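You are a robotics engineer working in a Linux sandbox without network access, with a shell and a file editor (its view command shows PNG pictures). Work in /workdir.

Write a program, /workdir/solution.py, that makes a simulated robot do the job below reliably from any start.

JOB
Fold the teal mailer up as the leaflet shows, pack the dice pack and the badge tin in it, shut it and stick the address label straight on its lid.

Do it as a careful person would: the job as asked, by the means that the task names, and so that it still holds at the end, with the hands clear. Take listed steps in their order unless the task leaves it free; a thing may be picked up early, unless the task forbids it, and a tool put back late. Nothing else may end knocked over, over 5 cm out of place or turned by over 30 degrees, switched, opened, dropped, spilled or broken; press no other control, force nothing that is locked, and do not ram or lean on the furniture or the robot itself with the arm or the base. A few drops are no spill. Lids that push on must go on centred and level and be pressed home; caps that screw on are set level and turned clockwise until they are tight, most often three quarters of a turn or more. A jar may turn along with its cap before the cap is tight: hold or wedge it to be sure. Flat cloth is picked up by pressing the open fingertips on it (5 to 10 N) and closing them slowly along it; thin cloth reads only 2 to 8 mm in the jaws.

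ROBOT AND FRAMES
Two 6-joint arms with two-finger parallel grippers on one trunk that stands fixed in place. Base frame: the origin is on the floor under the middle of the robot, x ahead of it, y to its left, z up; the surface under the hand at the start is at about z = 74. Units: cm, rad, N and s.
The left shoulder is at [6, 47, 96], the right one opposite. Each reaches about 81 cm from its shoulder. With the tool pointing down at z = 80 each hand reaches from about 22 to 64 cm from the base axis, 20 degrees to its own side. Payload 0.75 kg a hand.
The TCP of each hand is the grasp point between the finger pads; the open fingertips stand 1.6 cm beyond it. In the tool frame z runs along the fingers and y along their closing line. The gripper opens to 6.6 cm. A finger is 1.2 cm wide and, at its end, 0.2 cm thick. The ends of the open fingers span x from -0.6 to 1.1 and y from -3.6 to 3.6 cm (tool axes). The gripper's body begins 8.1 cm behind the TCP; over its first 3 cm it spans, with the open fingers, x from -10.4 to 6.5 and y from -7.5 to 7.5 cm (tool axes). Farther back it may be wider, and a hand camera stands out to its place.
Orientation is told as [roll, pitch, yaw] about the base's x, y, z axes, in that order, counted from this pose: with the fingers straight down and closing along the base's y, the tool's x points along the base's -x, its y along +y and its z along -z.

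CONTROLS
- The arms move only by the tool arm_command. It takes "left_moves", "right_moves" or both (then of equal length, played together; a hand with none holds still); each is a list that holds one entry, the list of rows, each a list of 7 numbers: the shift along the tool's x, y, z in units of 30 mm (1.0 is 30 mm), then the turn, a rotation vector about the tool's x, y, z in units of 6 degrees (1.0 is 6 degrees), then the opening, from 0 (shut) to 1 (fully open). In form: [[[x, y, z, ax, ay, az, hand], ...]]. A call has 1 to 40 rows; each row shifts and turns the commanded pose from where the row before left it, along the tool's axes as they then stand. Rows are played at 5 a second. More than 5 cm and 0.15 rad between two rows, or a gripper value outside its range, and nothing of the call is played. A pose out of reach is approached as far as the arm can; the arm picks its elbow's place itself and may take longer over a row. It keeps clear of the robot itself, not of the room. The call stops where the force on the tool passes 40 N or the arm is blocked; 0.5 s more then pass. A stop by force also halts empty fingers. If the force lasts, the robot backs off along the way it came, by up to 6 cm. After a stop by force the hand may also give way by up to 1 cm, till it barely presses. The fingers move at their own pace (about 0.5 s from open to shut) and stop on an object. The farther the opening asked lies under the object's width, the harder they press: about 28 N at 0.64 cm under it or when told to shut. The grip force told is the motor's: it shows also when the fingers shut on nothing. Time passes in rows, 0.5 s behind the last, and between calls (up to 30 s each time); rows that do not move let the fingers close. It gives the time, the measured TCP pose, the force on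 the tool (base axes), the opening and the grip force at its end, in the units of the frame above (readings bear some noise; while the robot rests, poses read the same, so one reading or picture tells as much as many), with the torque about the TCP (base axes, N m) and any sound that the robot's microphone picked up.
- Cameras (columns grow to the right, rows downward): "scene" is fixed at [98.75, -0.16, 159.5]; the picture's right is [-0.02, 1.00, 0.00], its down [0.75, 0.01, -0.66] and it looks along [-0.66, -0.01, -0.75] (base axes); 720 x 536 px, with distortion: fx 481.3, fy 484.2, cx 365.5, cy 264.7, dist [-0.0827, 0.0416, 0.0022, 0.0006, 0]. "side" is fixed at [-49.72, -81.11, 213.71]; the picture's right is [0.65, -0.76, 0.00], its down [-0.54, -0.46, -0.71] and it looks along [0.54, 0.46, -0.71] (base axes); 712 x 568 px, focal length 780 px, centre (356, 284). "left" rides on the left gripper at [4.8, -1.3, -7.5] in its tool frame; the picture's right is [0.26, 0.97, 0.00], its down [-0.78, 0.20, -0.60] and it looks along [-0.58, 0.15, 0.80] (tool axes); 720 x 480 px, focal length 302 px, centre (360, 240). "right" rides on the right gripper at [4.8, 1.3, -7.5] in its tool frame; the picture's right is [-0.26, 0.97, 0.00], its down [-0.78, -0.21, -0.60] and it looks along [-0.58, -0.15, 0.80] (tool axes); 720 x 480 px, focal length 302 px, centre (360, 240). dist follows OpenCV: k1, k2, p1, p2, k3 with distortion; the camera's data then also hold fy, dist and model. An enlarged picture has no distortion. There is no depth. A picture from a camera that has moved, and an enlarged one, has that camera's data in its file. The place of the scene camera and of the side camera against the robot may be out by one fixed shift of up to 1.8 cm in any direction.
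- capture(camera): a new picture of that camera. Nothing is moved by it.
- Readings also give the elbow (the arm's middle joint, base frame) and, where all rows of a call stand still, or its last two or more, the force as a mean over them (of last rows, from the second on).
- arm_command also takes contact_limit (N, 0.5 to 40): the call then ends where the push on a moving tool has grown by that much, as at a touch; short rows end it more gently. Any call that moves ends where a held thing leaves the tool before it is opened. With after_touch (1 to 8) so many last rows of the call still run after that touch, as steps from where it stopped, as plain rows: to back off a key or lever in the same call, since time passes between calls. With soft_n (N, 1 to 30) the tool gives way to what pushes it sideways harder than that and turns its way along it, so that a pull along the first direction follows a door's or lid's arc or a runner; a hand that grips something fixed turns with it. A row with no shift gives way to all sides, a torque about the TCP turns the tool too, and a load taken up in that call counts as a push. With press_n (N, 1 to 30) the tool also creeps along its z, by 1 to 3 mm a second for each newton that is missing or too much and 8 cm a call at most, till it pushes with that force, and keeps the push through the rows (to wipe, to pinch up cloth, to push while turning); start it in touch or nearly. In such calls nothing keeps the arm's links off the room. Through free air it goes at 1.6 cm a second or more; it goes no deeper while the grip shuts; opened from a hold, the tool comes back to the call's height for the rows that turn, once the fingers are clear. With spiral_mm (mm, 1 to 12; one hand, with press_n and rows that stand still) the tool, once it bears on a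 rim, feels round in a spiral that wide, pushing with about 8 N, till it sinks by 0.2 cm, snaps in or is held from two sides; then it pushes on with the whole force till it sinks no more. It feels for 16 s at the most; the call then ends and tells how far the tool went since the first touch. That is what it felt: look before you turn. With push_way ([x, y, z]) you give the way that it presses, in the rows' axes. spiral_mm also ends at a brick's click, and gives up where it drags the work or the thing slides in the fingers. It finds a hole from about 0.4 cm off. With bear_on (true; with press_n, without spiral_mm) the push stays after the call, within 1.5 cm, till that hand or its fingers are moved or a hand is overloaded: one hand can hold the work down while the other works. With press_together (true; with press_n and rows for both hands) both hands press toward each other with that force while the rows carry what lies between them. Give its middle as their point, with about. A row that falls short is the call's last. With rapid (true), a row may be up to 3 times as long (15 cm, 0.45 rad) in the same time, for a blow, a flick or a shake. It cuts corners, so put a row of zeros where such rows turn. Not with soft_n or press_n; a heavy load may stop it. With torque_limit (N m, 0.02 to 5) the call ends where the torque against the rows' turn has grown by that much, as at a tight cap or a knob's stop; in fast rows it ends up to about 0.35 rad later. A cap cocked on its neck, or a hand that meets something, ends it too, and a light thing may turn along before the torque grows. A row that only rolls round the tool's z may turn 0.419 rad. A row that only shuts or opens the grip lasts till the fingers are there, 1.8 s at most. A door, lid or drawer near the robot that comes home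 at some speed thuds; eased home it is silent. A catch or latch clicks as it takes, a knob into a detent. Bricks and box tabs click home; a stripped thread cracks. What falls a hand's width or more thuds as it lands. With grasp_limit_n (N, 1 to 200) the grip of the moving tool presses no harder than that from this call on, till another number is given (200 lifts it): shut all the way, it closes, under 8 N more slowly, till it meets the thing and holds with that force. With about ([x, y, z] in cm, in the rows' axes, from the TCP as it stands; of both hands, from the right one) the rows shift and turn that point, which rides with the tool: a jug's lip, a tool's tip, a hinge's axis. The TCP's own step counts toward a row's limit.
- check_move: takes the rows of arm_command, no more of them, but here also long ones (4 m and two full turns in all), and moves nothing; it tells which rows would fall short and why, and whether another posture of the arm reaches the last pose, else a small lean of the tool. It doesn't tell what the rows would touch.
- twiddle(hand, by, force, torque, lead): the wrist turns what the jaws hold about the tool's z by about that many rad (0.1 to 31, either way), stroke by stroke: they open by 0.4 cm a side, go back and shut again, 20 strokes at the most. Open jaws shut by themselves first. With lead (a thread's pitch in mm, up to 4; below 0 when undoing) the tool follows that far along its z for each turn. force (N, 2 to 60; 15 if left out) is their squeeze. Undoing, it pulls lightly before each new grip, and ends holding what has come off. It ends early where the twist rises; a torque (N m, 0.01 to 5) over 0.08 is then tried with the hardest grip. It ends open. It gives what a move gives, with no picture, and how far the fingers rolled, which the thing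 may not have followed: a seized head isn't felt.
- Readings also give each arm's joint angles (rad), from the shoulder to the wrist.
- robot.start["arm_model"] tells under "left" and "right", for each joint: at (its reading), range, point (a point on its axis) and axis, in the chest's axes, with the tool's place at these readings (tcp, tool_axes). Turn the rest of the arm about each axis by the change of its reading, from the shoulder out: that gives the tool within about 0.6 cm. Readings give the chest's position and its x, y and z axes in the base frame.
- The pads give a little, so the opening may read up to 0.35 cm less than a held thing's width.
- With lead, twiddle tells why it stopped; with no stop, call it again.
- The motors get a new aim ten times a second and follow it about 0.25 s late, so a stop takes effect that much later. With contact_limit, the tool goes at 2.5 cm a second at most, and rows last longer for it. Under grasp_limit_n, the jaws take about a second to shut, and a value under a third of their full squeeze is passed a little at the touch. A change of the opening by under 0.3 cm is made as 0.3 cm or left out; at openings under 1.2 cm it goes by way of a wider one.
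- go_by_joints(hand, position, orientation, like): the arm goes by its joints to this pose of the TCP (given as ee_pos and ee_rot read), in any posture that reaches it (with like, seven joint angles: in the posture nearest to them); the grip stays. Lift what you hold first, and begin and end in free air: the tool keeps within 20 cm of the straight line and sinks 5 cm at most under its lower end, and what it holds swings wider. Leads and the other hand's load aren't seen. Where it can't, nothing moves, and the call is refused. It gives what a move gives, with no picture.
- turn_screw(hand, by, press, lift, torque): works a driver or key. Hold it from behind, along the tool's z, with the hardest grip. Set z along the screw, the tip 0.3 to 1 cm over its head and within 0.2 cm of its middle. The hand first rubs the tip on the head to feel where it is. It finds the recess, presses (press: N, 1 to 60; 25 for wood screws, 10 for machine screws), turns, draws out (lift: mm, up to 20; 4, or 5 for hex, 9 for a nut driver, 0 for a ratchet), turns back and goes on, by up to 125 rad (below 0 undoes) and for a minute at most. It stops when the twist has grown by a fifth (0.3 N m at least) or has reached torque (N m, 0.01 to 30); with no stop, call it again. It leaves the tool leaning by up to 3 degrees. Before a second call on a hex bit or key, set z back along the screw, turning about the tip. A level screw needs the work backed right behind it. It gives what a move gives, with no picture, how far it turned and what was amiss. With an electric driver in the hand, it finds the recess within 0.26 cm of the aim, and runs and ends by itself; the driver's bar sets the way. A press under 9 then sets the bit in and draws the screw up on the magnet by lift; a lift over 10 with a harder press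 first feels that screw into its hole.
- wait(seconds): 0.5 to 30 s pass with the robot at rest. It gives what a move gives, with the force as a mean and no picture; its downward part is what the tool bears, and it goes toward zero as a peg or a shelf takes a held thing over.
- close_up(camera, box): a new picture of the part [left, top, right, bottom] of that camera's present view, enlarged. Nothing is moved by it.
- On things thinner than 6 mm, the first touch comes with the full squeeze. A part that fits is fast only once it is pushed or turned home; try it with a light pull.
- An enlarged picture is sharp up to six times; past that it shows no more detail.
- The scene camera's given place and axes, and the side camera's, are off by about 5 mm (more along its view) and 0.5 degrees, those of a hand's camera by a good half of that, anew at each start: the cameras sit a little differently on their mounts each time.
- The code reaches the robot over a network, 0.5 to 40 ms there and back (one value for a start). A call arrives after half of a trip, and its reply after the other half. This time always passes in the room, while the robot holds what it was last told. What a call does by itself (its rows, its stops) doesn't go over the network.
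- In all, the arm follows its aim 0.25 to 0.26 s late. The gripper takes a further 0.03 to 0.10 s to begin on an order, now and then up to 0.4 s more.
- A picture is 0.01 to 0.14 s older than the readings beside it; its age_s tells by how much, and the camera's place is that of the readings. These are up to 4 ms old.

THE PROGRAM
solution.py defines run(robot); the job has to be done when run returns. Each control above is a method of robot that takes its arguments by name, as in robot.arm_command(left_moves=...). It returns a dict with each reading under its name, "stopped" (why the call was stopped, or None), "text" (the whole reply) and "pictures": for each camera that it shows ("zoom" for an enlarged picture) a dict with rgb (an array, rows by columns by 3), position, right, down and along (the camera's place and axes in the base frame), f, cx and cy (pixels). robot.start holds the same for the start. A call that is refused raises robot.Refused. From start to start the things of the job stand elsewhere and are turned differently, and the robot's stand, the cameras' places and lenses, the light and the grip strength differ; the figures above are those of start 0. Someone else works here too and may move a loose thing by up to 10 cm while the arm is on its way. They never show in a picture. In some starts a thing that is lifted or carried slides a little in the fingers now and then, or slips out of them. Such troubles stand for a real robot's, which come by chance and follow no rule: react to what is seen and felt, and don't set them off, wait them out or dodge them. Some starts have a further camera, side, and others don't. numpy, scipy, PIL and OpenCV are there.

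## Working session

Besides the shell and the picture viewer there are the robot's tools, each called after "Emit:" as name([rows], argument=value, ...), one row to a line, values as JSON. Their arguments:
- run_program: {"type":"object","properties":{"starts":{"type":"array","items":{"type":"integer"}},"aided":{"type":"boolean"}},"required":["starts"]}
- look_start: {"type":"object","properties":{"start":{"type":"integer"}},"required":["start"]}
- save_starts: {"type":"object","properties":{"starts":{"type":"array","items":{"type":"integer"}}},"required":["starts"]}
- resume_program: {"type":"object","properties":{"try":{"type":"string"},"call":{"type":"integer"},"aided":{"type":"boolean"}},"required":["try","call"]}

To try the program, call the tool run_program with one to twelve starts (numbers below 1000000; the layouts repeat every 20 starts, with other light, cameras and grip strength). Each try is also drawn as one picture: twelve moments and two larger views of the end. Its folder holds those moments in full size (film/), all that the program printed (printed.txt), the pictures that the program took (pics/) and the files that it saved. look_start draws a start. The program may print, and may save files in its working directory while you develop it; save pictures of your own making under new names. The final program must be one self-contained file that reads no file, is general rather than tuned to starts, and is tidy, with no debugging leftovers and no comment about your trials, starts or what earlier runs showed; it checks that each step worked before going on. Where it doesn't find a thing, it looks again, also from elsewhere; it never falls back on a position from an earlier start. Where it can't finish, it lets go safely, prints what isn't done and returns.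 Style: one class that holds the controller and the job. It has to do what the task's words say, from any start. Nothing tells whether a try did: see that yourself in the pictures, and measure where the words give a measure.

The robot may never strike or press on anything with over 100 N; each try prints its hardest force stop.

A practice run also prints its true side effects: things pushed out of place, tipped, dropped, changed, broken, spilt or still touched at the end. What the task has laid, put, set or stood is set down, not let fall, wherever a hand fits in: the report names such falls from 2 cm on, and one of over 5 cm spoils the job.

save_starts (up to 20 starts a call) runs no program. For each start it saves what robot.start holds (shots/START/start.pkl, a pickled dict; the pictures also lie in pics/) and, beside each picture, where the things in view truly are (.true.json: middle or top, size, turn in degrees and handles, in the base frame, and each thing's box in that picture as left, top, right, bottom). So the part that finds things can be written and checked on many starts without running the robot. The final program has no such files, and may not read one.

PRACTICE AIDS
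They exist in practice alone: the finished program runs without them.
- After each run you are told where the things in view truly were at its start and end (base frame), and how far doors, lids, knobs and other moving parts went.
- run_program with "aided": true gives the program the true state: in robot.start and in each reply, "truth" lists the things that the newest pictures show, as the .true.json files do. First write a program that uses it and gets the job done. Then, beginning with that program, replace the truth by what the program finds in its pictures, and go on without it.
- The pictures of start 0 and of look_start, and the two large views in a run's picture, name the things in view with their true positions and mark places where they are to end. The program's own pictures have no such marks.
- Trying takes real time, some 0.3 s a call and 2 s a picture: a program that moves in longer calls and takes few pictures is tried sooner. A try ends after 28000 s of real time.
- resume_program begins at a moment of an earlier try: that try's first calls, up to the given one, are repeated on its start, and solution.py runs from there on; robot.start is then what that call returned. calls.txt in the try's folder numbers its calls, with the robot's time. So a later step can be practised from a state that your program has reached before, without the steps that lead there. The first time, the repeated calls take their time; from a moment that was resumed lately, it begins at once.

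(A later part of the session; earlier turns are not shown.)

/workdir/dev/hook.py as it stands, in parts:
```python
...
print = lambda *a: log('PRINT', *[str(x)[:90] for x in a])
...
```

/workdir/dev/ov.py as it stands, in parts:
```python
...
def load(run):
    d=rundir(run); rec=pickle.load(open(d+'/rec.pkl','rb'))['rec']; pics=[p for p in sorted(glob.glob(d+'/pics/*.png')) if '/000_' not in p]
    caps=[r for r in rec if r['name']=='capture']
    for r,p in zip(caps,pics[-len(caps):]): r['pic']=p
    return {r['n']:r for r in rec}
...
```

Emit:
run_program(starts=[0,1,2,3,4,5], aided=true)

```text
start 0: the program ran to its end; ended at 1091 s after 407 calls; force stops 0; side effects: none; picture: runs/063_start0/film.png
truly, at the start (base frame, cm): teal mailer middle [31.5, -7.6, 74.1], turned -61.0 degrees; dice pack middle [35.1, 44.7, 74.9], turned 44.0 degrees; teal mailer inside top [31.9, -7.4, 74.3], turned -61.0 degrees; badge tin middle [57.7, 34.7, 74.8], turned 121.0 degrees; address label middle [46.2, -41.4, 81.5], turned -125.0 degrees; teal mailer left back ear middle [33.2, 6.3, 74.1], turned to 0.0 degrees (shut 90.0, open 0.0); teal mailer left lid wing middle [41.0, 9.5, 74.1], turned to 0.0 degrees (shut 90.0, open 0.0); teal mailer left inner wall middle [22.4, 8.8, 74.1], turned to 0.0 degrees (shut 90.0, open 0.0); teal mailer left wall top middle [24.0, 6.0, 74.1], turned to 0.0 degrees (shut 90.0, open 0.0); teal mailer back wall middle [38.8, -3.6, 74.1], turned to -0.0 degrees (shut 90.0, open 0.0); teal mailer right outer wall middle [37.5, -18.4, 74.1], turned to -0.0 degrees (shut 90.0, open 0.0); teal mailer left outer wall middle [25.6, 3.1, 74.1], turned to -0.0 degrees (shut 90.0, open 0.0); teal mailer front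 wall middle [24.2, -11.7, 74.1], turned to 0.0 degrees (shut 90.0, open 0.0); teal mailer right back ear middle [44.2, -13.6, 74.1], turned to 0.0 degrees (shut 90.0, open 0.0); teal mailer right front ear middle [29.8, -21.6, 74.1], turned to -0.0 degrees (shut 90.0, open 0.0); teal mailer right wall top middle [39.1, -21.3, 74.1], turned to 0.0 degrees (shut 90.0, open 0.0)
truly, at the end (base frame, cm): teal mailer middle [37.8, -1.0, 74.1], turned -97.0 degrees; dice pack middle [37.9, 2.1, 75.2], turned 176.0 degrees; teal mailer inside top [38.2, -1.0, 74.3], turned -97.0 degrees; badge tin middle [37.1, -4.1, 75.1], turned 96.0 degrees; address label middle [46.2, -41.4, 81.5], turned -125.0 degrees; teal mailer right lid wing middle [40.2, -9.2, 85.3], turned to 98.7 degrees (shut 90.0, open 0.0); teal mailer right wall top middle [36.8, -9.9, 80.0], turned to 93.4 degrees (shut 90.0, open 0.0); teal mailer left lid wing middle [42.0, 6.5, 85.3], turned to 99.4 degrees (shut 90.0, open 0.0); teal mailer tuck flap middle [41.4, -1.4, 92.4], turned to 44.6 degrees (shut 90.0, open 0.0); teal mailer left wall top middle [38.9, 8.0, 80.1], turned to 87.8 degrees (shut 90.0, open 0.0); teal mailer right outer wall middle [36.8, -10.2, 77.1], turned to 89.5 degrees (shut 90.0, open 0.0); teal mailer right front ear middle [33.8, -9.6, 77.0], turned to 89.5 degrees (shut 90.0, open 0.0); teal mailer right inner wall middle [36.9, -9.5, 77.1], turned to 85.9 degrees (shut 90.0, open 0.0); teal mailer left outer wall middle [38.9, 8.3, 77.1], turned to 89.5 degrees (shut 90.0, open 0.0); teal mailer left inner wall middle [38.8, 7.6, 77.2], turned to 91.5 degrees (shut 90.0, open 0.0); teal mailer lid middle [43.3, -1.6, 85.3], turned to 0.4 degrees (shut 90.0, open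 0.0)
truly, parts that move: teal mailer left back ear turns from 90 (shut) to 0 (open) degrees: 0 at the start, -75.5 to 135.9 on the way, 89.5 at the end; teal mailer left lid wing turns from 90 (shut) to 0 (open) degrees: 0 at the start, -5.6 to 172 on the way, 99.4 at the end; teal mailer left inner wall turns from 90 (shut) to 0 (open) degrees: 0 at the start, 0 to 111.1 on the way, 91.5 at the end; teal mailer left wall top turns from 90 (shut) to 0 (open) degrees: 0 at the start, -0.6 to 89.1 on the way, 87.8 at the end; teal mailer back wall turns from 90 (shut) to 0 (open) degrees: -0 at the start, -0.1 to 161.8 on the way, 89.6 at the end; teal mailer right outer wall turns from 90 (shut) to 0 (open) degrees: -0 at the start, -0.1 to 90.4 on the way, 89.5 at the end; teal mailer left outer wall turns from 90 (shut) to 0 (open) degrees: -0 at the start, -0 to 90.6 on the way, 89.5 at the end; teal mailer front wall turns from 90 (shut) to 0 (open) degrees: 0 at the start, 0 to 159.6 on the way, 89.7 at the end

start 1: the program ran to its end; ended at 395 s after 170 calls; force stops 0; side effects: none; picture: runs/063_start1/film.png
truly, at the start (base frame, cm): teal mailer middle [33.0, -3.9, 74.1], turned -124.0 degrees; dice pack middle [53.3, 37.1, 74.9], turned 18.0 degrees; teal mailer inside top [33.4, -4.1, 74.3], turned -124.0 degrees; badge tin middle [53.7, 27.9, 74.8], turned 176.0 degrees; address label middle [40.5, -47.0, 81.5], turned -75.0 degrees; teal mailer right back ear middle [33.6, -17.9, 74.1], turned to 0.0 degrees (shut 90.0, open 0.0); teal mailer right outer wall middle [26.2, -14.1, 74.1], turned to -0.0 degrees (shut 90.0, open 0.0); teal mailer back wall middle [40.0, -8.5, 74.1], turned to -0.0 degrees (shut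 90.0, open 0.0); teal mailer right wall top middle [24.4, -16.9, 74.1], turned to 0.0 degrees (shut 90.0, open 0.0); teal mailer left front ear middle [32.5, 10.1, 74.1], turned to -0.0 degrees (shut 90.0, open 0.0); teal mailer right inner wall middle [22.6, -19.6, 74.1], turned to 0.0 degrees (shut 90.0, open 0.0); teal mailer right lid wing middle [41.1, -21.7, 74.1], turned to 0.0 degrees (shut 90.0, open 0.0); teal mailer right front ear middle [19.9, -8.8, 74.1], turned to -0.0 degrees (shut 90.0, open 0.0); teal mailer lid middle [46.8, -13.1, 74.1], turned to -0.0 degrees (shut 90.0, open 0.0); teal mailer left wall top middle [41.7, 9.1, 74.1], turned to 0.0 degrees (shut 90.0, open 0.0); teal mailer left outer wall middle [39.9, 6.3, 74.1], turned to -0.0 degrees (shut 90.0, open 0.0)
truly, at the end (base frame, cm): teal mailer middle [32.9, 1.8, 74.1], turned -82.0 degrees; dice pack middle [53.3, 37.1, 74.9], turned 18.0 degrees; teal mailer inside top [33.3, 1.9, 74.3], turned -82.0 degrees; badge tin middle [36.7, 38.0, 74.8], turned 140.0 degrees; address label middle [40.5, -47.0, 81.5], turned -75.0 degrees; teal mailer left lid wing middle [44.6, 13.8, 82.3], turned to -2.8 degrees (shut 90.0, open 0.0); teal mailer left inner wall middle [30.4, 20.5, 74.2], turned to 0.2 degrees (shut 90.0, open 0.0); teal mailer right inner wall middle [35.4, -16.8, 74.1], turned to 0.3 degrees (shut 90.0, open 0.0); teal mailer left wall top middle [30.9, 17.3, 74.2], turned to -0.2 degrees (shut 90.0, open 0.0); teal mailer left back ear middle [38.7, 14.1, 76.2], turned to 0.1 degrees (shut 90.0, open 0.0); teal mailer right wall top middle [35.0, -13.6, 74.2], turned to -0.3 degrees (shut 90.0, open 0.0); teal mailer left outer wall middle [31.3, 14.0, 74.2],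 turned to 0.0 degrees (shut 90.0, open 0.0); teal mailer right lid wing middle [47.2, -6.7, 82.3], turned to 0.3 degrees (shut 90.0, open 0.0); teal mailer right outer wall middle [34.6, -10.4, 74.2], turned to 0.0 degrees (shut 90.0, open 0.0); teal mailer right front ear middle [26.3, -10.5, 74.2], turned to 1.1 degrees (shut 90.0, open 0.0); teal mailer left front ear middle [23.3, 12.0, 74.2], turned to 0.1 degrees (shut 90.0, open 0.0)
truly, parts that move: teal mailer right back ear turns from 90 (shut) to 0 (open) degrees: 0 at the start, 0 to 0.2 on the way, 0.2 at the end; teal mailer right outer wall turns from 90 (shut) to 0 (open) degrees: -0 at the start, -0.1 to 1.3 on the way, 0 at the end; teal mailer back wall turns from 90 (shut) to 0 (open) degrees: -0 at the start, -0.1 to 63.6 on the way, 47.7 at the end; teal mailer right wall top turns from 90 (shut) to 0 (open) degrees: 0 at the start, -1.1 to 0.5 on the way, -0.3 at the end; teal mailer left front ear turns from 90 (shut) to 0 (open) degrees: -0 at the start, -0 to 0.1 on the way, 0.1 at the end; teal mailer right inner wall turns from 90 (shut) to 0 (open) degrees: 0 at the start, 0 to 1.2 on the way, 0.3 at the end; teal mailer right lid wing turns from 90 (shut) to 0 (open) degrees: 0 at the start, 0 to 0.3 on the way, 0.3 at the end; teal mailer right front ear turns from 90 (shut) to 0 (open) degrees: -0 at the start, -0 to 1.4 on the way, 1.1 at the end

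start 2: the program ran to its end; ended at 338 s after 137 calls; force stops 0; side effects: none; picture: runs/063_start2/film.png
truly, at the start (base frame, cm): teal mailer middle [25.8, 1.8, 74.1], turned -92.0 degrees; dice pack middle [52.6, 45.3, 74.9], turned 52.0 degrees; teal mailer inside top [26.2, 1.8, 74.3], turned -92.0 degrees; badge tin middle [37.6, 32.7, 74.8], turned 99.0 degrees; address label middle [46.3, -43.8, 81.5], turned -101.0 degrees; teal mailer right outer wall middle [25.3, -10.5, 74.1], turned to -0.0 degrees (shut 90.0, open 0.0); teal mailer right back ear middle [33.6, -9.9, 74.1], turned to 0.0 degrees (shut 90.0, open 0.0); teal mailer right wall top middle [25.2, -13.8, 74.1], turned to 0.0 degrees (shut 90.0, open 0.0); teal mailer back wall middle [34.1, 1.5, 74.1], turned to -0.0 degrees (shut 90.0, open 0.0); teal mailer right front ear middle [17.2, -9.3, 74.1], turned to -0.0 degrees (shut 90.0, open 0.0); teal mailer right inner wall middle [25.1, -17.0, 74.1], turned to 0.0 degrees (shut 90.0, open 0.0); teal mailer front wall middle [17.4, 2.1, 74.1], turned to -0.0 degrees (shut 90.0, open 0.0); teal mailer right lid wing middle [42.0, -9.1, 74.1], turned to 0.0 degrees (shut 90.0, open 0.0); teal mailer lid middle [42.3, 1.2, 74.1], turned to -0.0 degrees (shut 90.0, open 0.0); teal mailer left inner wall middle [26.4, 20.6, 74.1], turned to 0.0 degrees (shut 90.0, open 0.0); teal mailer left back ear middle [34.3, 12.9, 74.1], turned to 0.0 degrees (shut 90.0, open 0.0)
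truly, at the end (base frame, cm): teal mailer middle [32.7, 1.5, 74.2], turned -83.0 degrees; dice pack middle [52.6, 45.3, 74.9], turned 52.0 degrees; teal mailer inside top [33.1, 1.6, 74.3], turned -83.0 degrees; badge tin middle [37.6, 32.7, 74.8], turned 99.0 degrees; address label middle [46.3, -43.8, 81.5], turned -101.0 degrees; teal mailer left lid wing middle [44.5, 13.3, 82.3], turned to -2.6 degrees (shut 90.0, open 0.0); teal mailer left inner wall middle [30.5, 20.2, 74.2], turned to 0.2 degrees (shut 90.0, open 0.0); teal mailer left wall top middle [30.9, 17.0, 74.2], turned to -0.2 degrees (shut 90.0, open 0.0); teal mailer right inner wall middle [34.8, -17.2, 74.1], turned to 0.5 degrees (shut 90.0, open 0.0); teal mailer left back ear middle [38.6, 13.6, 76.2], turned to 0.1 degrees (shut 90.0, open 0.0); teal mailer left outer wall middle [31.3, 13.7, 74.2], turned to 0.1 degrees (shut 90.0, open 0.0); teal mailer right wall top middle [34.5, -14.0, 74.2], turned to -0.5 degrees (shut 90.0, open 0.0); teal mailer right lid wing middle [46.8, -7.3, 82.4], turned to 1.4 degrees (shut 90.0, open 0.0); teal mailer right outer wall middle [34.1, -10.7, 74.2], turned to 0.0 degrees (shut 90.0, open 0.0); teal mailer right front ear middle [25.8, -10.7, 74.2], turned to 1.2 degrees (shut 90.0, open 0.0); teal mailer left front ear middle [23.2, 11.9, 74.2], turned to 0.2 degrees (shut 90.0, open 0.0)
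truly, parts that move: teal mailer right outer wall turns from 90 (shut) to 0 (open) degrees: -0 at the start, -0.1 to 1.3 on the way, 0 at the end; teal mailer right back ear turns from 90 (shut) to 0 (open) degrees: 0 at the start, 0 to 0.2 on the way, 0.2 at the end; teal mailer right wall top turns from 90 (shut) to 0 (open) degrees: 0 at the start, -1.1 to 0.3 on the way, -0.5 at the end; teal mailer back wall turns from 90 (shut) to 0 (open) degrees: -0 at the start, -0.1 to 64.1 on the way, 47.7 at the end; teal mailer right front ear turns from 90 (shut) to 0 (open) degrees: -0 at the start, -0 to 1.4 on the way, 1.2 at the end; teal mailer right inner wall turns from 90 (shut) to 0 (open) degrees: 0 at the start, 0 to 1.2 on the way, 0.5 at the end; teal mailer front wall turns from 90 (shut) to 0 (open) degrees: -0 at the start, -0 to 0.1 on the way, 0.1 at the end; teal mailer right lid wing turns from 90 (shut) to 0 (open) degrees: 0 at the start, 0 to 1.4 on the way, 1.4 at the end

start 3: the program ran to its end; ended at 1010 s after 351 calls; force stops 0; side effects: none; picture: runs/063_start3/film.png
truly, at the start (base frame, cm): teal mailer middle [28.5, 1.1, 74.1], turned -72.0 degrees; dice pack middle [57.3, 46.5, 74.9], turned -69.0 degrees; teal mailer inside top [28.9, 1.2, 74.3], turned -72.0 degrees; badge tin middle [42.8, 43.5, 74.8], turned -7.0 degrees; address label middle [38.6, -39.0, 81.5], turned -59.0 degrees; teal mailer left back ear middle [32.8, 14.5, 74.1], turned to 0.0 degrees (shut 90.0, open 0.0); teal mailer left lid wing middle [41.0, 16.1, 74.1], turned to 0.0 degrees (shut 90.0, open 0.0); teal mailer left inner wall middle [22.6, 19.0, 74.1], turned to 0.0 degrees (shut 90.0, open 0.0); teal mailer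 front wall middle [20.6, -1.5, 74.1], turned to 0.0 degrees (shut 90.0, open 0.0); teal mailer right outer wall middle [32.4, -10.6, 74.1], turned to -0.0 degrees (shut 90.0, open 0.0); teal mailer left wall top middle [23.6, 15.9, 74.1], turned to 0.0 degrees (shut 90.0, open 0.0); teal mailer right front ear middle [24.3, -12.3, 74.1], turned to -0.0 degrees (shut 90.0, open 0.0); teal mailer left outer wall middle [24.7, 12.8, 74.1], turned to -0.0 degrees (shut 90.0, open 0.0); teal mailer back wall middle [36.5, 3.7, 74.1], turned to -0.0 degrees (shut 90.0, open 0.0); teal mailer right wall top middle [33.4, -13.7, 74.1], turned to 0.0 degrees (shut 90.0, open 0.0); teal mailer right back ear middle [39.9, -7.1, 74.1], turned to 0.0 degrees (shut 90.0, open 0.0)
truly, at the end (base frame, cm): teal mailer middle [39.0, 0.9, 74.1], turned -94.0 degrees; dice pack middle [38.9, 4.5, 75.2], turned -4.0 degrees; teal mailer inside top [39.4, 0.9, 74.3], turned -94.0 degrees; badge tin middle [38.9, -2.2, 75.1], turned -85.0 degrees; address label middle [38.4, -1.0, 80.0], turned -94.0 degrees; teal mailer left wall top middle [39.6, 9.9, 80.0], turned to 91.4 degrees (shut 90.0, open 0.0); label feeder middle [42.7, -36.5, 77.7], turned -59.0 degrees; teal mailer right wall top middle [38.3, -8.1, 80.0], turned to 92.2 degrees (shut 90.0, open 0.0); teal mailer left front ear middle [36.6, 10.1, 77.0], turned to 89.5 degrees (shut 90.0, open 0.0); teal mailer left outer wall middle [39.6, 10.2, 77.1], turned to 89.5 degrees (shut 90.0, open 0.0); teal mailer left inner wall middle [39.6, 9.5, 77.1], turned to 87.9 degrees (shut 90.0, open 0.0); teal mailer left lid wing middle [39.6, 8.7, 77.7], turned to 100.0 degrees (shut 90.0, open 0.0); teal mailer right front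 ear middle [35.3, -7.9, 77.0], turned to 89.5 degrees (shut 90.0, open 0.0); teal mailer right outer wall middle [38.3, -8.4, 77.1], turned to 89.5 degrees (shut 90.0, open 0.0); teal mailer right inner wall middle [38.4, -7.7, 77.1], turned to 87.1 degrees (shut 90.0, open 0.0); teal mailer right lid wing middle [38.5, -6.9, 77.7], turned to 99.6 degrees (shut 90.0, open 0.0)
truly, parts that move: teal mailer left back ear turns from 90 (shut) to 0 (open) degrees: 0 at the start, -75.6 to 142.1 on the way, 89.5 at the end; teal mailer left lid wing turns from 90 (shut) to 0 (open) degrees: 0 at the start, -5.6 to 172 on the way, 100 at the end; teal mailer left inner wall turns from 90 (shut) to 0 (open) degrees: 0 at the start, 0 to 109.7 on the way, 87.9 at the end; teal mailer front wall turns from 90 (shut) to 0 (open) degrees: 0 at the start, 0 to 159.7 on the way, 89.4 at the end; teal mailer right outer wall turns from 90 (shut) to 0 (open) degrees: -0 at the start, -0.1 to 90.3 on the way, 89.5 at the end; teal mailer left wall top turns from 90 (shut) to 0 (open) degrees: 0 at the start, -0.4 to 93.5 on the way, 91.4 at the end; teal mailer right front ear turns from 90 (shut) to 0 (open) degrees: -0 at the start, -67.8 to 162.4 on the way, 89.5 at the end; teal mailer left outer wall turns from 90 (shut) to 0 (open) degrees: -0 at the start, -0 to 90.6 on the way, 89.5 at the end

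start 4: the program ran to its end; ended at 332 s after 132 calls; force stops 0; side effects: none; picture: runs/063_start4/film.png
truly, at the start (base frame, cm): teal mailer middle [28.6, -1.1, 74.1], turned -97.0 degrees; dice pack middle [24.8, 27.8, 74.9], turned 49.0 degrees; teal mailer inside top [29.0, -1.1, 74.3], turned -97.0 degrees; badge tin middle [40.3, 39.6, 74.8], turned -103.0 degrees; address label middle [55.6, -47.4, 81.5], turned -110.0 degrees; teal mailer right back ear middle [35.4, -13.4, 74.1], turned to 0.0 degrees (shut 90.0, open 0.0); teal mailer right outer wall middle [27.1, -13.3, 74.1], turned to -0.0 degrees (shut 90.0, open 0.0); teal mailer back wall middle [36.9, -2.1, 74.1], turned to -0.0 degrees (shut 90.0, open 0.0); teal mailer right wall top middle [26.8, -16.6, 74.1], turned to 0.0 degrees (shut 90.0, open 0.0); teal mailer right lid wing middle [43.9, -13.3, 74.1], turned to 0.0 degrees (shut 90.0, open 0.0); teal mailer left inner wall middle [30.8, 17.6, 74.1], turned to 0.0 degrees (shut 90.0, open 0.0); teal mailer left wall top middle [30.4, 14.4, 74.1], turned to 0.0 degrees (shut 90.0, open 0.0); teal mailer left back ear middle [38.1, 9.2, 74.1], turned to 0.0 degrees (shut 90.0, open 0.0); teal mailer right inner wall middle [26.4, -19.8, 74.1], turned to 0.0 degrees (shut 90.0, open 0.0); teal mailer left outer wall middle [30.1, 11.1, 74.1], turned to -0.0 degrees (shut 90.0, open 0.0); teal mailer lid middle [45.0, -3.1, 74.1], turned to -0.0 degrees (shut 90.0, open 0.0)
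truly, at the end (base frame, cm): teal mailer middle [32.4, 2.2, 74.1], turned -82.0 degrees; dice pack middle [24.8, 27.8, 74.9], turned 49.0 degrees; teal mailer inside top [32.8, 2.3, 74.3], turned -82.0 degrees; badge tin middle [40.3, 39.6, 74.8], turned -103.0 degrees; address label middle [55.6, -47.4, 81.5], turned -110.0 degrees; teal mailer left lid wing middle [43.8, 14.3, 82.4], turned to -2.3 degrees (shut 90.0, open 0.0); teal mailer left inner wall middle [29.8, 20.8, 74.2], turned to 0.2 degrees (shut 90.0, open 0.0); teal mailer left back ear middle [38.1, 14.5, 76.2], turned to 0.1 degrees (shut 90.0, open 0.0); teal mailer left wall top middle [30.2, 17.6, 74.2], turned to -0.2 degrees (shut 90.0, open 0.0); teal mailer right inner wall middle [35.0, -16.4, 74.2], turned to 0.2 degrees (shut 90.0, open 0.0); teal mailer left outer wall middle [30.7, 14.4, 74.2], turned to 0.0 degrees (shut 90.0, open 0.0); teal mailer right wall top middle [34.6, -13.2, 74.2], turned to -0.3 degrees (shut 90.0, open 0.0); teal mailer tuck flap middle [50.0, 4.7, 88.5], turned to 0.1 degrees (shut 90.0, open 0.0); teal mailer right lid wing middle [46.6, -6.3, 82.5], turned to 0.8 degrees (shut 90.0, open 0.0); teal mailer left front ear middle [22.7, 12.3, 74.2], turned to 0.0 degrees (shut 90.0, open 0.0); teal mailer right outer wall middle [34.1, -10.0, 74.2], turned to 0.0 degrees (shut 90.0, open 0.0)
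truly, parts that move: teal mailer right back ear turns from 90 (shut) to 0 (open) degrees: 0 at the start, 0 to 0.2 on the way, 0.1 at the end; teal mailer right outer wall turns from 90 (shut) to 0 (open) degrees: -0 at the start, -0.1 to 0.7 on the way, 0 at the end; teal mailer back wall turns from 90 (shut) to 0 (open) degrees: -0 at the start, -0.1 to 60.3 on the way, 45.4 at the end; teal mailer right wall top turns from 90 (shut) to 0 (open) degrees: 0 at the start, -1.1 to 0.3 on the way, -0.3 at the end; teal mailer right lid wing turns from 90 (shut) to 0 (open) degrees: 0 at the start, 0 to 0.9 on the way, 0.8 at the end; teal mailer left inner wall turns from 90 (shut) to 0 (open) degrees: 0 at the start, 0 to 0.2 on the way, 0.2 at the end; teal mailer left wall top turns from 90 (shut) to 0 (open) degrees: 0 at the start, -0.2 to 0.1 on the way, -0.2 at the end; teal mailer left back ear turns from 90 (shut) to 0 (open) degrees: 0 at the start, 0 to 0.1 on the way, 0.1 at the end

start 5: the program ran to its end; ended at 315 s after 145 calls; force stops 0; side effects: none; picture: runs/063_start5/film.png
truly, at the start (base frame, cm): teal mailer middle [29.9, 8.6, 74.1], turned -57.0 degrees; dice pack middle [63.8, 30.3, 74.9], turned 175.0 degrees; teal mailer inside top [30.2, 8.8, 74.3], turned -57.0 degrees; badge tin middle [62.4, 37.4, 74.8], turned 10.0 degrees; address label middle [57.3, -33.1, 81.5], turned -76.0 degrees; teal mailer right inner wall middle [40.0, -7.2, 74.1], turned to 0.0 degrees (shut 90.0, open 0.0); teal mailer right wall top middle [38.3, -4.5, 74.1], turned to 0.0 degrees (shut 90.0, open 0.0); teal mailer right front ear middle [29.1, -5.4, 74.1], turned to -0.0 degrees (shut 90.0, open 0.0); teal mailer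 right outer wall middle [36.5, -1.7, 74.1], turned to -0.0 degrees (shut 90.0, open 0.0); teal mailer left back ear middle [30.7, 22.6, 74.1], turned to 0.0 degrees (shut 90.0, open 0.0); teal mailer left lid wing middle [38.3, 26.3, 74.1], turned to 0.0 degrees (shut 90.0, open 0.0); teal mailer back wall middle [36.9, 13.1, 74.1], turned to -0.0 degrees (shut 90.0, open 0.0); teal mailer lid middle [43.8, 17.5, 74.1], turned to -0.0 degrees (shut 90.0, open 0.0); teal mailer right back ear middle [42.9, 3.5, 74.1], turned to 0.0 degrees (shut 90.0, open 0.0); teal mailer left outer wall middle [23.3, 19.0, 74.1], turned to -0.0 degrees (shut 90.0, open 0.0); teal mailer left wall top middle [21.5, 21.8, 74.1], turned to 0.0 degrees (shut 90.0, open 0.0)
truly, at the end (base frame, cm): teal mailer middle [45.2, 0.9, 74.1], turned -90.0 degrees; dice pack middle [63.8, 30.3, 74.9], turned 175.0 degrees; teal mailer inside top [45.6, 0.9, 74.3], turned -90.0 degrees; badge tin middle [62.4, 37.4, 74.8], turned 10.0 degrees; address label middle [57.3, -33.1, 81.5], turned -76.0 degrees; teal mailer left lid wing middle [46.9, 11.2, 84.4], turned to 3.0 degrees (shut 90.0, open 0.0); teal mailer right lid wing middle [46.9, -9.5, 84.4], turned to 2.4 degrees (shut 90.0, open 0.0); teal mailer tuck flap middle [43.5, 0.9, 91.3], turned to -20.0 degrees (shut 90.0, open 0.0); teal mailer left inner wall middle [45.2, 19.7, 74.2], turned to 0.4 degrees (shut 90.0, open 0.0); teal mailer left front ear middle [37.0, 12.3, 74.2], turned to 0.1 degrees (shut 90.0, open 0.0); teal mailer right inner wall middle [45.1, -18.0, 74.2], turned to 0.3 degrees (shut 90.0, open 0.0); teal mailer left wall top middle [45.2, 16.4, 74.2], turned to -0.4 degrees (shut 90.0, open 0.0); teal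 mailer right front ear middle [36.9, -10.5, 74.2], turned to 0.7 degrees (shut 90.0, open 0.0); teal mailer right wall top middle [45.1, -14.7, 74.2], turned to -0.2 degrees (shut 90.0, open 0.0); teal mailer left outer wall middle [45.2, 13.2, 74.2], turned to 0.0 degrees (shut 90.0, open 0.0); teal mailer right outer wall middle [45.1, -11.4, 74.2], turned to 0.0 degrees (shut 90.0, open 0.0)
truly, parts that move: teal mailer right inner wall turns from 90 (shut) to 0 (open) degrees: 0 at the start, 0 to 1.1 on the way, 0.3 at the end; teal mailer right wall top turns from 90 (shut) to 0 (open) degrees: 0 at the start, -1 to 0.2 on the way, -0.2 at the end; teal mailer right front ear turns from 90 (shut) to 0 (open) degrees: -0 at the start, -0 to 0.7 on the way, 0.7 at the end; teal mailer right outer wall turns from 90 (shut) to 0 (open) degrees: -0 at the start, -0.1 to 0.5 on the way, 0 at the end; teal mailer left back ear turns from 90 (shut) to 0 (open) degrees: 0 at the start, -60.9 to 0.1 on the way, -29.2 at the end; teal mailer left lid wing turns from 90 (shut) to 0 (open) degrees: 0 at the start, -6.4 to 39.9 on the way, 3 at the end; teal mailer back wall turns from 90 (shut) to 0 (open) degrees: -0 at the start, -0.1 to 158.1 on the way, 96.4 at the end; teal mailer lid turns from 90 (shut) to 0 (open) degrees: -0 at the start, -0 to 54.7 on the way, 27.2 at the end
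```

```bash
cd /workdir; dev/s 63
```

```text
063_start0 FAIL 0:1 1:0 2:3 3:3 4:3 5:1 6:3 7:1 8:2 9:4 10:1 11:2 12:2 13:8 END 407 t 1090.9 []
      [13] the left hand cannot reach [-2.4  7.2 24.2]
      [13] the left hand cannot reach [-2.4  7.1 24.4]
      [13] the left hand cannot reach [-2.4  7.3 24.4]
      [13] the left hand cannot reach [-2.4  7.  24.4]
      [13] the left hand cannot reach [-2.4  7.1 24.4]
      [13] the left hand cannot reach [-2.4  7.2 24.4]
      [13] the left hand cannot reach [-2.4  6.8 24.5]
      [13] Not done: shutting the lid sticking the label on (the card does not stay as it should).
063_start1 FAIL 0:1 1:1 2:5 3:6 END 170 t 394.6 []
      [3] Not done: folding the back wall folding the front wall folding the left ears raising th
063_start2 FAIL 0:1 1:0 2:3 3:6 END 137 t 337.6 []
      [3] Not done: folding the back wall folding the front wall folding the left ears raising th
063_start3 OK 0:1 1:0 2:2 3:3 4:3 5:1 6:3 7:1 8:2 9:4 10:1 11:2 12:2 13:2 14:0 END 351 t 1009.6 ['346 label off [0.8 -0.5 0.0] 0.5']
063_start4 FAIL 0:1 1:0 2:2 3:6 END 132 t 331.6 []
      [3] Not done: folding the back wall folding the front wall folding the left ears raising th
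063_start5 FAIL 0:1 1:0 2:3 3:3 4:4 END 145 t 315.4 []
      [4] Not done: folding the front wall folding the left ears raising the left wall locking th
```

```bash
cd /workdir && dev/l 063_start2 0 3; dev/l 063_start5 2 4; dev/l 063_start3 2 4; dev/l 063_start0 3; dev/l 063_start0 13 | head -4; dev/l 063_start4 3;  dev/l 063_start1 1 3
```

```text
/workdir/runs/063_start2
== 0 finding the mailer @0 t=0 cpu=0
19 cal agree 0.91 edges [153 155 120 123 114 116 81 80 156 153] box [25.3 1.8 -91.9] gauge [-0.5 0.0 0.1]
22 calibrate [-0.3 -0.2 -0.2] 330 85 4 |
== 1 making room @22 t=49 cpu=19
24   pack met 0.57 [0.2 0.1 -3.8]
26   pack met 0.98 [0.3 0 -0.3]
28   tin met 0.95 [0.2 0 0.0]
30   tin met 0.78 [0.1 0.0 0.0]
== 2 laying the mailer square @31 t=64 cpu=20
39 drag [0 -0.3 0.1] 422 86 5 |
48 drag [-0.1 0.1 0.2] 460 89 4 |
61 cal agree 0.90 edges [225 224 123 122 167 171 135 136] box [32.3 2.3 -90.6] gauge [-0.2 0.1 0.4]
64 calibrate [-0.1 0.0 0.1] 502 97 2 |
== 3 folding the back wall @64 t=132 cpu=39
83 raise_back [0.0 0.1 0.2] 368 95 3 | bw 65/64 llw 1/-2
91 drag [0 0.1 -0.6] 366 94 2 |
103 set_back [0.0 -0.1 -0.6] 348 94 2 | bw 47/47 lbe -1/0 rbe 1/0
113 set_back [0 0.0 -0.4] 378 93 2 | bw 47/48 lbe -1/0 rbe -19/0
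123 set_back [0 0.0 -0.5] 390 93 3 | bw 48/48 lbe 0/0 rbe -21/0
133 set_back [0 0.0 -0.5] 371 94 1 | bw 47/48 lbe -2/0 rbe -1/0
PRINT Not done: folding the back wall folding the front wall folding the left ears raising th
END 137 t 337.6
/workdir/runs/063_start5
== 2 laying the mailer square @31 t=67 cpu=19
39 drag [0.2 -0.1 0.1] 487 98 3 |
48 drag [0.1 -0.1 0.7] 516 98 2 |
61 cal agree 0.84 edges [243 199 120 108 161 168 130 129] box [32.5 2.0 -87.0] gauge [-0.6 -0.1 0.0]
64 calibrate [-0.1 -0.1 -0.2] 494 98 3 |
== 3 folding the back wall @64 t=137 cpu=38
83 raise_back [0.0 -0.1 0.2] 356 97 1 | bw 67/-0 llw -35/-0
92 drag [0.1 0 -0.3] 360 96 2 |
105 set_back [0.0 -0.1 0] 345 79 17 | bw 99/96 l 0/27 tf 0/-20 lbe -34/-61 llw -29/-0 rbe -34/-29
== 4 folding the front wall @105 t=250 cpu=45
112 drag [0.1 0 0] 348 81 14 | lbe -35/-29
121 drag [0.1 -0.1 0.0] 350 74 6 | bw 113/96 llw -19/3 rbe -40/-29
132 drag [0.1 -0.1 -0.6] 367 79 5 | llw -5/3 rbe -32/-29
141 drag [0.0 -0.1 -0.4] 374 78 6 | llw 1/3
PRINT Not done: folding the front wall folding the left ears raising the left wall locking th
END 145 t 315.4
/workdir/runs/063_start3
== 2 laying the mailer square @31 t=64 cpu=18
39 drag [0 -0.1 -0.1] 511 97 3 |
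52 cal agree 0.93 edges [241 202 123 114 164 169 137 132] box [32.0 1.9 -86.9] gauge [0.3 0.0 0.1]
55 calibrate [0 0 -0.1] 494 97 3 |
== 3 folding the back wall @55 t=117 cpu=34
74 raise_back [0.1 0 -0.2] 375 94 2 | bw 66/-0 llw -28/-0
82 drag [0 0 0.3] 372 95 2 |
96 set_back [0.1 0.0 -0.5] 465 92 5 | bw 98/96 lbe -41/-76 llw -3/-0 rbe -42/-38
== 4 folding the front wall @96 t=230 cpu=41
104 drag [-0.1 0.0 -0.1] 421 92 3 | bw 91/96 lbe -41/-38
120 raise_front [0.1 0 -0.1] 398 93 6 | fw 17/17 bw 90/89 lfe 21/20
134 set_front [0.0 0.1 -0.3] 492 96 10 | fw 92/92 lfe -31/-32 rfe -31/-32
/workdir/runs/063_start0
== 3 folding the back wall @64 t=132 cpu=37
83 raise_back [0.0 0.1 -0.6] 368 95 2 | bw 67/64 llw -3/-1
91 drag [0.0 0.0 0] 368 96 2 |
105 set_back [0 0.0 -0.5] 441 91 3 | bw 98/96 lbe -42/-76 rbe -43/-38
/workdir/runs/063_start0
== 13 shutting the lid @305 t=815 cpu=81
319 leave [0.1 0.0 0] 426 91 24 | l -2/0 tf 52/45
PRINT Trying again: the left hand cannot reach [-2.4  7.2 24.2]
/workdir/runs/063_start4
== 3 folding the back wall @58 t=124 cpu=39
77 raise_back [0.1 0.1 -0.2] 357 96 3 | bw 65/60 l 0/7 llw 0/-1
85 drag [-0.1 0.0 0.6] 373 96 2 | bw 59/60
98 set_back [0 -0.1 0.2] 338 95 1 | bw 49/45 lbe -4/0 rbe -1/0
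108 set_back [0.0 0.0 0.3] 363 94 1 | bw 50/45 lbe -2/0 rbe -1/0
118 set_back [0.1 0.0 0.1] 363 94 2 | bw 49/45 lbe -3/0 rbe -1/0
128 set_back [0 0 0.3] 357 93 1 | bw 50/45 lbe -4/0 rbe -0/0
PRINT Not done: folding the back wall folding the front wall folding the left ears raising th
END 132 t 331.6
/workdir/runs/063_start1
== 1 making room @22 t=45 cpu=15
24   pack met 0.54 [-0.2 0.4 -1.0]
26   pack met 0.95 [-0.2 0.1 0.5]
28   tin met 0.72 [-0.2 0.0 0.0]
30   tin met 0.90 [-0.1 0.1 0.0]
33   tin met 0.90 [-0.1 0.4 0.0]
36   tin met 0.99 [-0.2 0.3 0.0]
43   tin met 0.92 [-0.4 0.1 0.0]
46 move_aside [0.0 0 -0.1] 432 90 3 |
== 2 laying the mailer square @46 t=95 cpu=18
54 drag [-0.1 0.0 0.1] 504 94 6 |
62 drag [-0.1 0.1 0] 501 93 6 |
70 drag [0 0.1 -0.2] 494 90 6 |
80 drag [0.1 0.0 -0.7] 501 92 7 |
93 cal agree 0.87 edges [216 215 119 121 161 165 137 132] box [32.5 1.9 -93.0] gauge [-0.2 0.0 0]
96 calibrate [-0.1 0.0 0.3] 495 94 5 |
== 3 folding the back wall @96 t=189 cpu=37
115 raise_back [0 0.0 0.4] 352 89 4 | bw 64/64 llw -29/-0
123 drag [0 0 1.2] 368 90 4 |
136 set_back [0 0 1.1] 324 88 3 | bw 47/47 lbe -2/0 llw -35/-3 rbe -2/0
146 set_back [-0.1 0 1.1] 365 88 4 | bw 47/47 lbe -3/0 rbe -20/0
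156 set_back [0 0.0 0.2] 363 90 4 | bw 47/48 lbe -2/0 llw -6/-3 rbe -19/0
166 set_back [-0.1 0.1 0.2] 361 89 4 | bw 46/48 lbe -3/0 rbe -19/0
PRINT Not done: folding the back wall folding the front wall folding the left ears raising th
END 170 t 394.6
```

```bash
cd /workdir && python3 - <<'E'
import pickle,numpy as np,glob
np.set_printoptions(precision=1,suppress=True,linewidth=200)
for d in sorted(glob.glob('runs/063*')):
    r=pickle.load(open(d+'/rec.pkl','rb'))['rec']; out=[]
    for i,x in enumerate(r):
        if 'after' in x and ('drag' in r[i-2]['where'] or 'calibrate' in r[i-2]['where']): out.append(f"{x['n']}:{x['after'][0]*[1,1,57.3]}")
    print(d[-6:],*out)
E
dev/rd 063_start5 106 121; dev/rd 063_start1 47 62
```

```text
start0 22:[ 31.3  -7.5 -61.3] 39:[ 31.4   0.2 -81.8] 48:[ 32.2   1.7 -88. ] 64:[ 32.2   1.8 -88.1] 91:[ 34.7   2.  -90.1] 113:[ 41.    1.3 -88.8]
start1 22:[  32.9   -3.8 -123. ] 54:[  33.6    1.7 -100. ] 62:[ 33.1   2.  -96.1] 70:[ 32.7   1.9 -94.3] 80:[ 32.6   2.  -92.8] 96:[ 32.4   1.9 -92.7] 123:[ 35.    2.  -89.8]
start2 22:[ 25.    1.6 -92.1] 39:[ 30.9   1.8 -90.8] 48:[ 31.9   2.3 -90.7] 64:[ 32.2   2.3 -90.6] 91:[ 34.6   2.  -90.2]
start3 22:[ 28.7   1.  -72.1] 39:[ 32.    1.8 -87. ] 55:[ 31.9   1.9 -87. ] 82:[ 34.7   2.  -89.6] 104:[ 41.2   1.2 -89. ]
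start4 22:[ 28.9  -0.9 -97.1] 42:[ 31.5   1.6 -91.6] 58:[ 31.3   1.5 -91.7] 85:[ 34.4   2.1 -90. ]
start5 22:[ 29.3   8.5 -57.6] 39:[ 32.9   2.4 -83.4] 48:[ 32.6   1.9 -86.8] 64:[ 32.5   1.9 -87.1] 92:[ 34.8   2.  -89.3] 112:[ 44.2   1.  -91. ] 121:[ 44.3   0.5 -91. ] 132:[ 44.5   0.5 -90.6] 141:[ 44.7   0.7 -90.4]
106 swing 256 | L w0.00 F -10 6 1 @ -15.9 -2.5 7.8 e 0.1 -0.0 -0.2 | R w0.00 F -7 -6 1 @ 15.8 -2.4 8.1 e -0.2 0.1 0.1
107 drag 258 | L w0.00 F -2 1 16 @ -16.0 -2.4 0.3 e 0.0 0.1 -0.0 | R w0.00 F 0 -0 12 @ 16.0 -2.6 0.3 e -0.0 -0.1 -0.0
108 drag 260 | L w0.00 F -13 9 16 @ -15.5 0.2 0.3 e -0.0 -0.2 -0.0 | R w0.00 F -12 -8 10 @ 16.0 3.7 0.3 e -0.2 -0.4 -0.0
109 drag 262 | L w0.00 F 8 -5 -5 @ -18.0 -3.4 8.0 e -0.0 -0.0 -0.3 | R w0.00 F 9 8 -5 @ 17.8 -3.5 8.4 e -0.2 0.0 0.0
110 swing 265 | L w6.57 F 11 -6 -3 @ -14.9 -7.0 15.8 e 0.1 -0.0 -0.2 | R w6.60 F 10 7 -4 @ 14.9 -7.0 16.1 e -0.1 0.0 0.1
113 swing 268 | L w0.00 F -11 8 0 @ -15.9 -2.5 7.8 e 0.1 0.0 -0.2 | R w0.00 F -10 -8 2 @ 15.9 -2.6 8.0 e -0.1 -0.1 0.0
114 drag 270 | L w0.00 F -5 2 12 @ -15.7 -2.5 0.4 e 0.3 -0.0 0.0 | R w0.00 F -4 -2 11 @ 16.0 -2.8 0.3 e 0.0 -0.3 -0.0
115 drag 271 | L w0.00 F 11 -8 0 @ -15.8 -4.3 0.4 e -0.2 0.7 0.0 | R w0.00 F 11 8 -3 @ 16.4 -4.3 0.4 e 0.2 0.4 0.1
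116 drag 272 | L w0.00 F 11 -6 -2 @ -15.9 -2.0 0.4 e -0.2 0.5 0.0 | R w0.00 F 6 4 -4 @ 16.2 -2.7 0.4 e 0.2 0.1 0.1
117 drag 273 | L w0.00 F 10 -4 -2 @ -15.7 -2.4 0.4 e 0.0 0.1 0.0 | R w0.00 F 0 -2 -3 @ 15.9 -3.1 0.5 e -0.1 -0.3 0.1
118 drag 275 | L w0.00 F 10 -8 -5 @ -17.6 -3.3 8.3 e 0.2 0.2 -0.1 | R w0.00 F 9 8 -5 @ 17.8 -3.8 8.4 e -0.2 0.0 0.1
119 swing 277 | L w6.60 F 11 -6 -3 @ -15.0 -7.0 15.8 e 0.0 0.0 -0.2 | R w6.60 F 11 7 -3 @ 14.9 -7.0 16.0 e -0.1 0.0 0.0
47 swing 100 | L w0.00 F -14 14 1 @ -11.8 2.5 8.1 e -0.3 0.0 0.1 | R w0.00 F -8 -9 2 @ 11.5 2.6 8.0 e 0.0 0.1 0.0
48 drag 101 | L w0.00 F -3 2 9 @ -11.8 2.4 0.4 e -0.3 -0.1 0.0 | R w0.00 F 3 2 11 @ 11.5 2.5 0.4 e 0.0 -0.0 0.0
49 drag 104 | L w0.00 F 11 -9 -3 @ -16.2 -8.2 0.4 e -0.5 0.1 0.1 | R w0.00 F -11 -11 12 @ 4.4 4.3 0.4 e 0.5 -0.1 0.0
50 drag 105 | L w0.00 F 4 -4 -4 @ -11.9 2.3 0.5 e -0.1 -0.1 0.1 | R w0.00 F -8 -7 12 @ 11.7 2.3 0.4 e 0.2 -0.2 0.1
51 drag 107 | L w0.00 F 10 -10 -6 @ -13.9 1.4 8.3 e -0.1 0.0 -0.0 | R w0.00 F 8 9 -5 @ 13.4 1.5 8.5 e -0.1 0.0 0.1
52 swing 110 | L w6.59 F 9 -8 -2 @ -14.9 -7.1 16.0 e 0.1 -0.1 -0.0 | R w6.59 F 8 8 -2 @ 15.0 -6.9 16.1 e -0.0 0.1 0.1
55 swing 113 | L w0.00 F -11 9 1 @ -11.6 2.4 8.1 e -0.1 -0.1 0.1 | R w0.00 F -10 -9 0 @ 11.5 2.5 8.1 e 0.0 -0.0 0.1
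56 drag 115 | L w0.00 F -2 2 14 @ -11.7 2.3 0.4 e -0.2 -0.2 0.1 | R w0.00 F -2 0 8 @ 11.5 2.5 0.4 e 0.0 -0.0 0.1
57 drag 116 | L w0.00 F 12 -9 -2 @ -12.5 -0.9 0.5 e -0.5 0.5 0.1 | R w0.00 F -11 -10 11 @ 11.3 2.8 0.4 e 0.4 -0.0 0.0
58 drag 117 | L w0.00 F 6 -6 -4 @ -11.6 2.0 0.5 e 0.1 -0.3 0.1 | R w0.00 F -10 -10 11 @ 11.8 2.3 0.4 e 0.3 -0.1 0.0
59 drag 119 | L w0.00 F 8 -9 -6 @ -13.9 1.5 8.5 e -0.1 0.2 0.1 | R w0.00 F 9 10 -4 @ 13.6 1.5 8.5 e 0.0 0.0 0.1
60 swing 122 | L w6.57 F 8 -8 -2 @ -15.1 -7.1 16.0 e -0.1 -0.1 0.0 | R w6.57 F 9 7 -2 @ 15.1 -6.9 16.1 e 0.1 0.1 0.1
```

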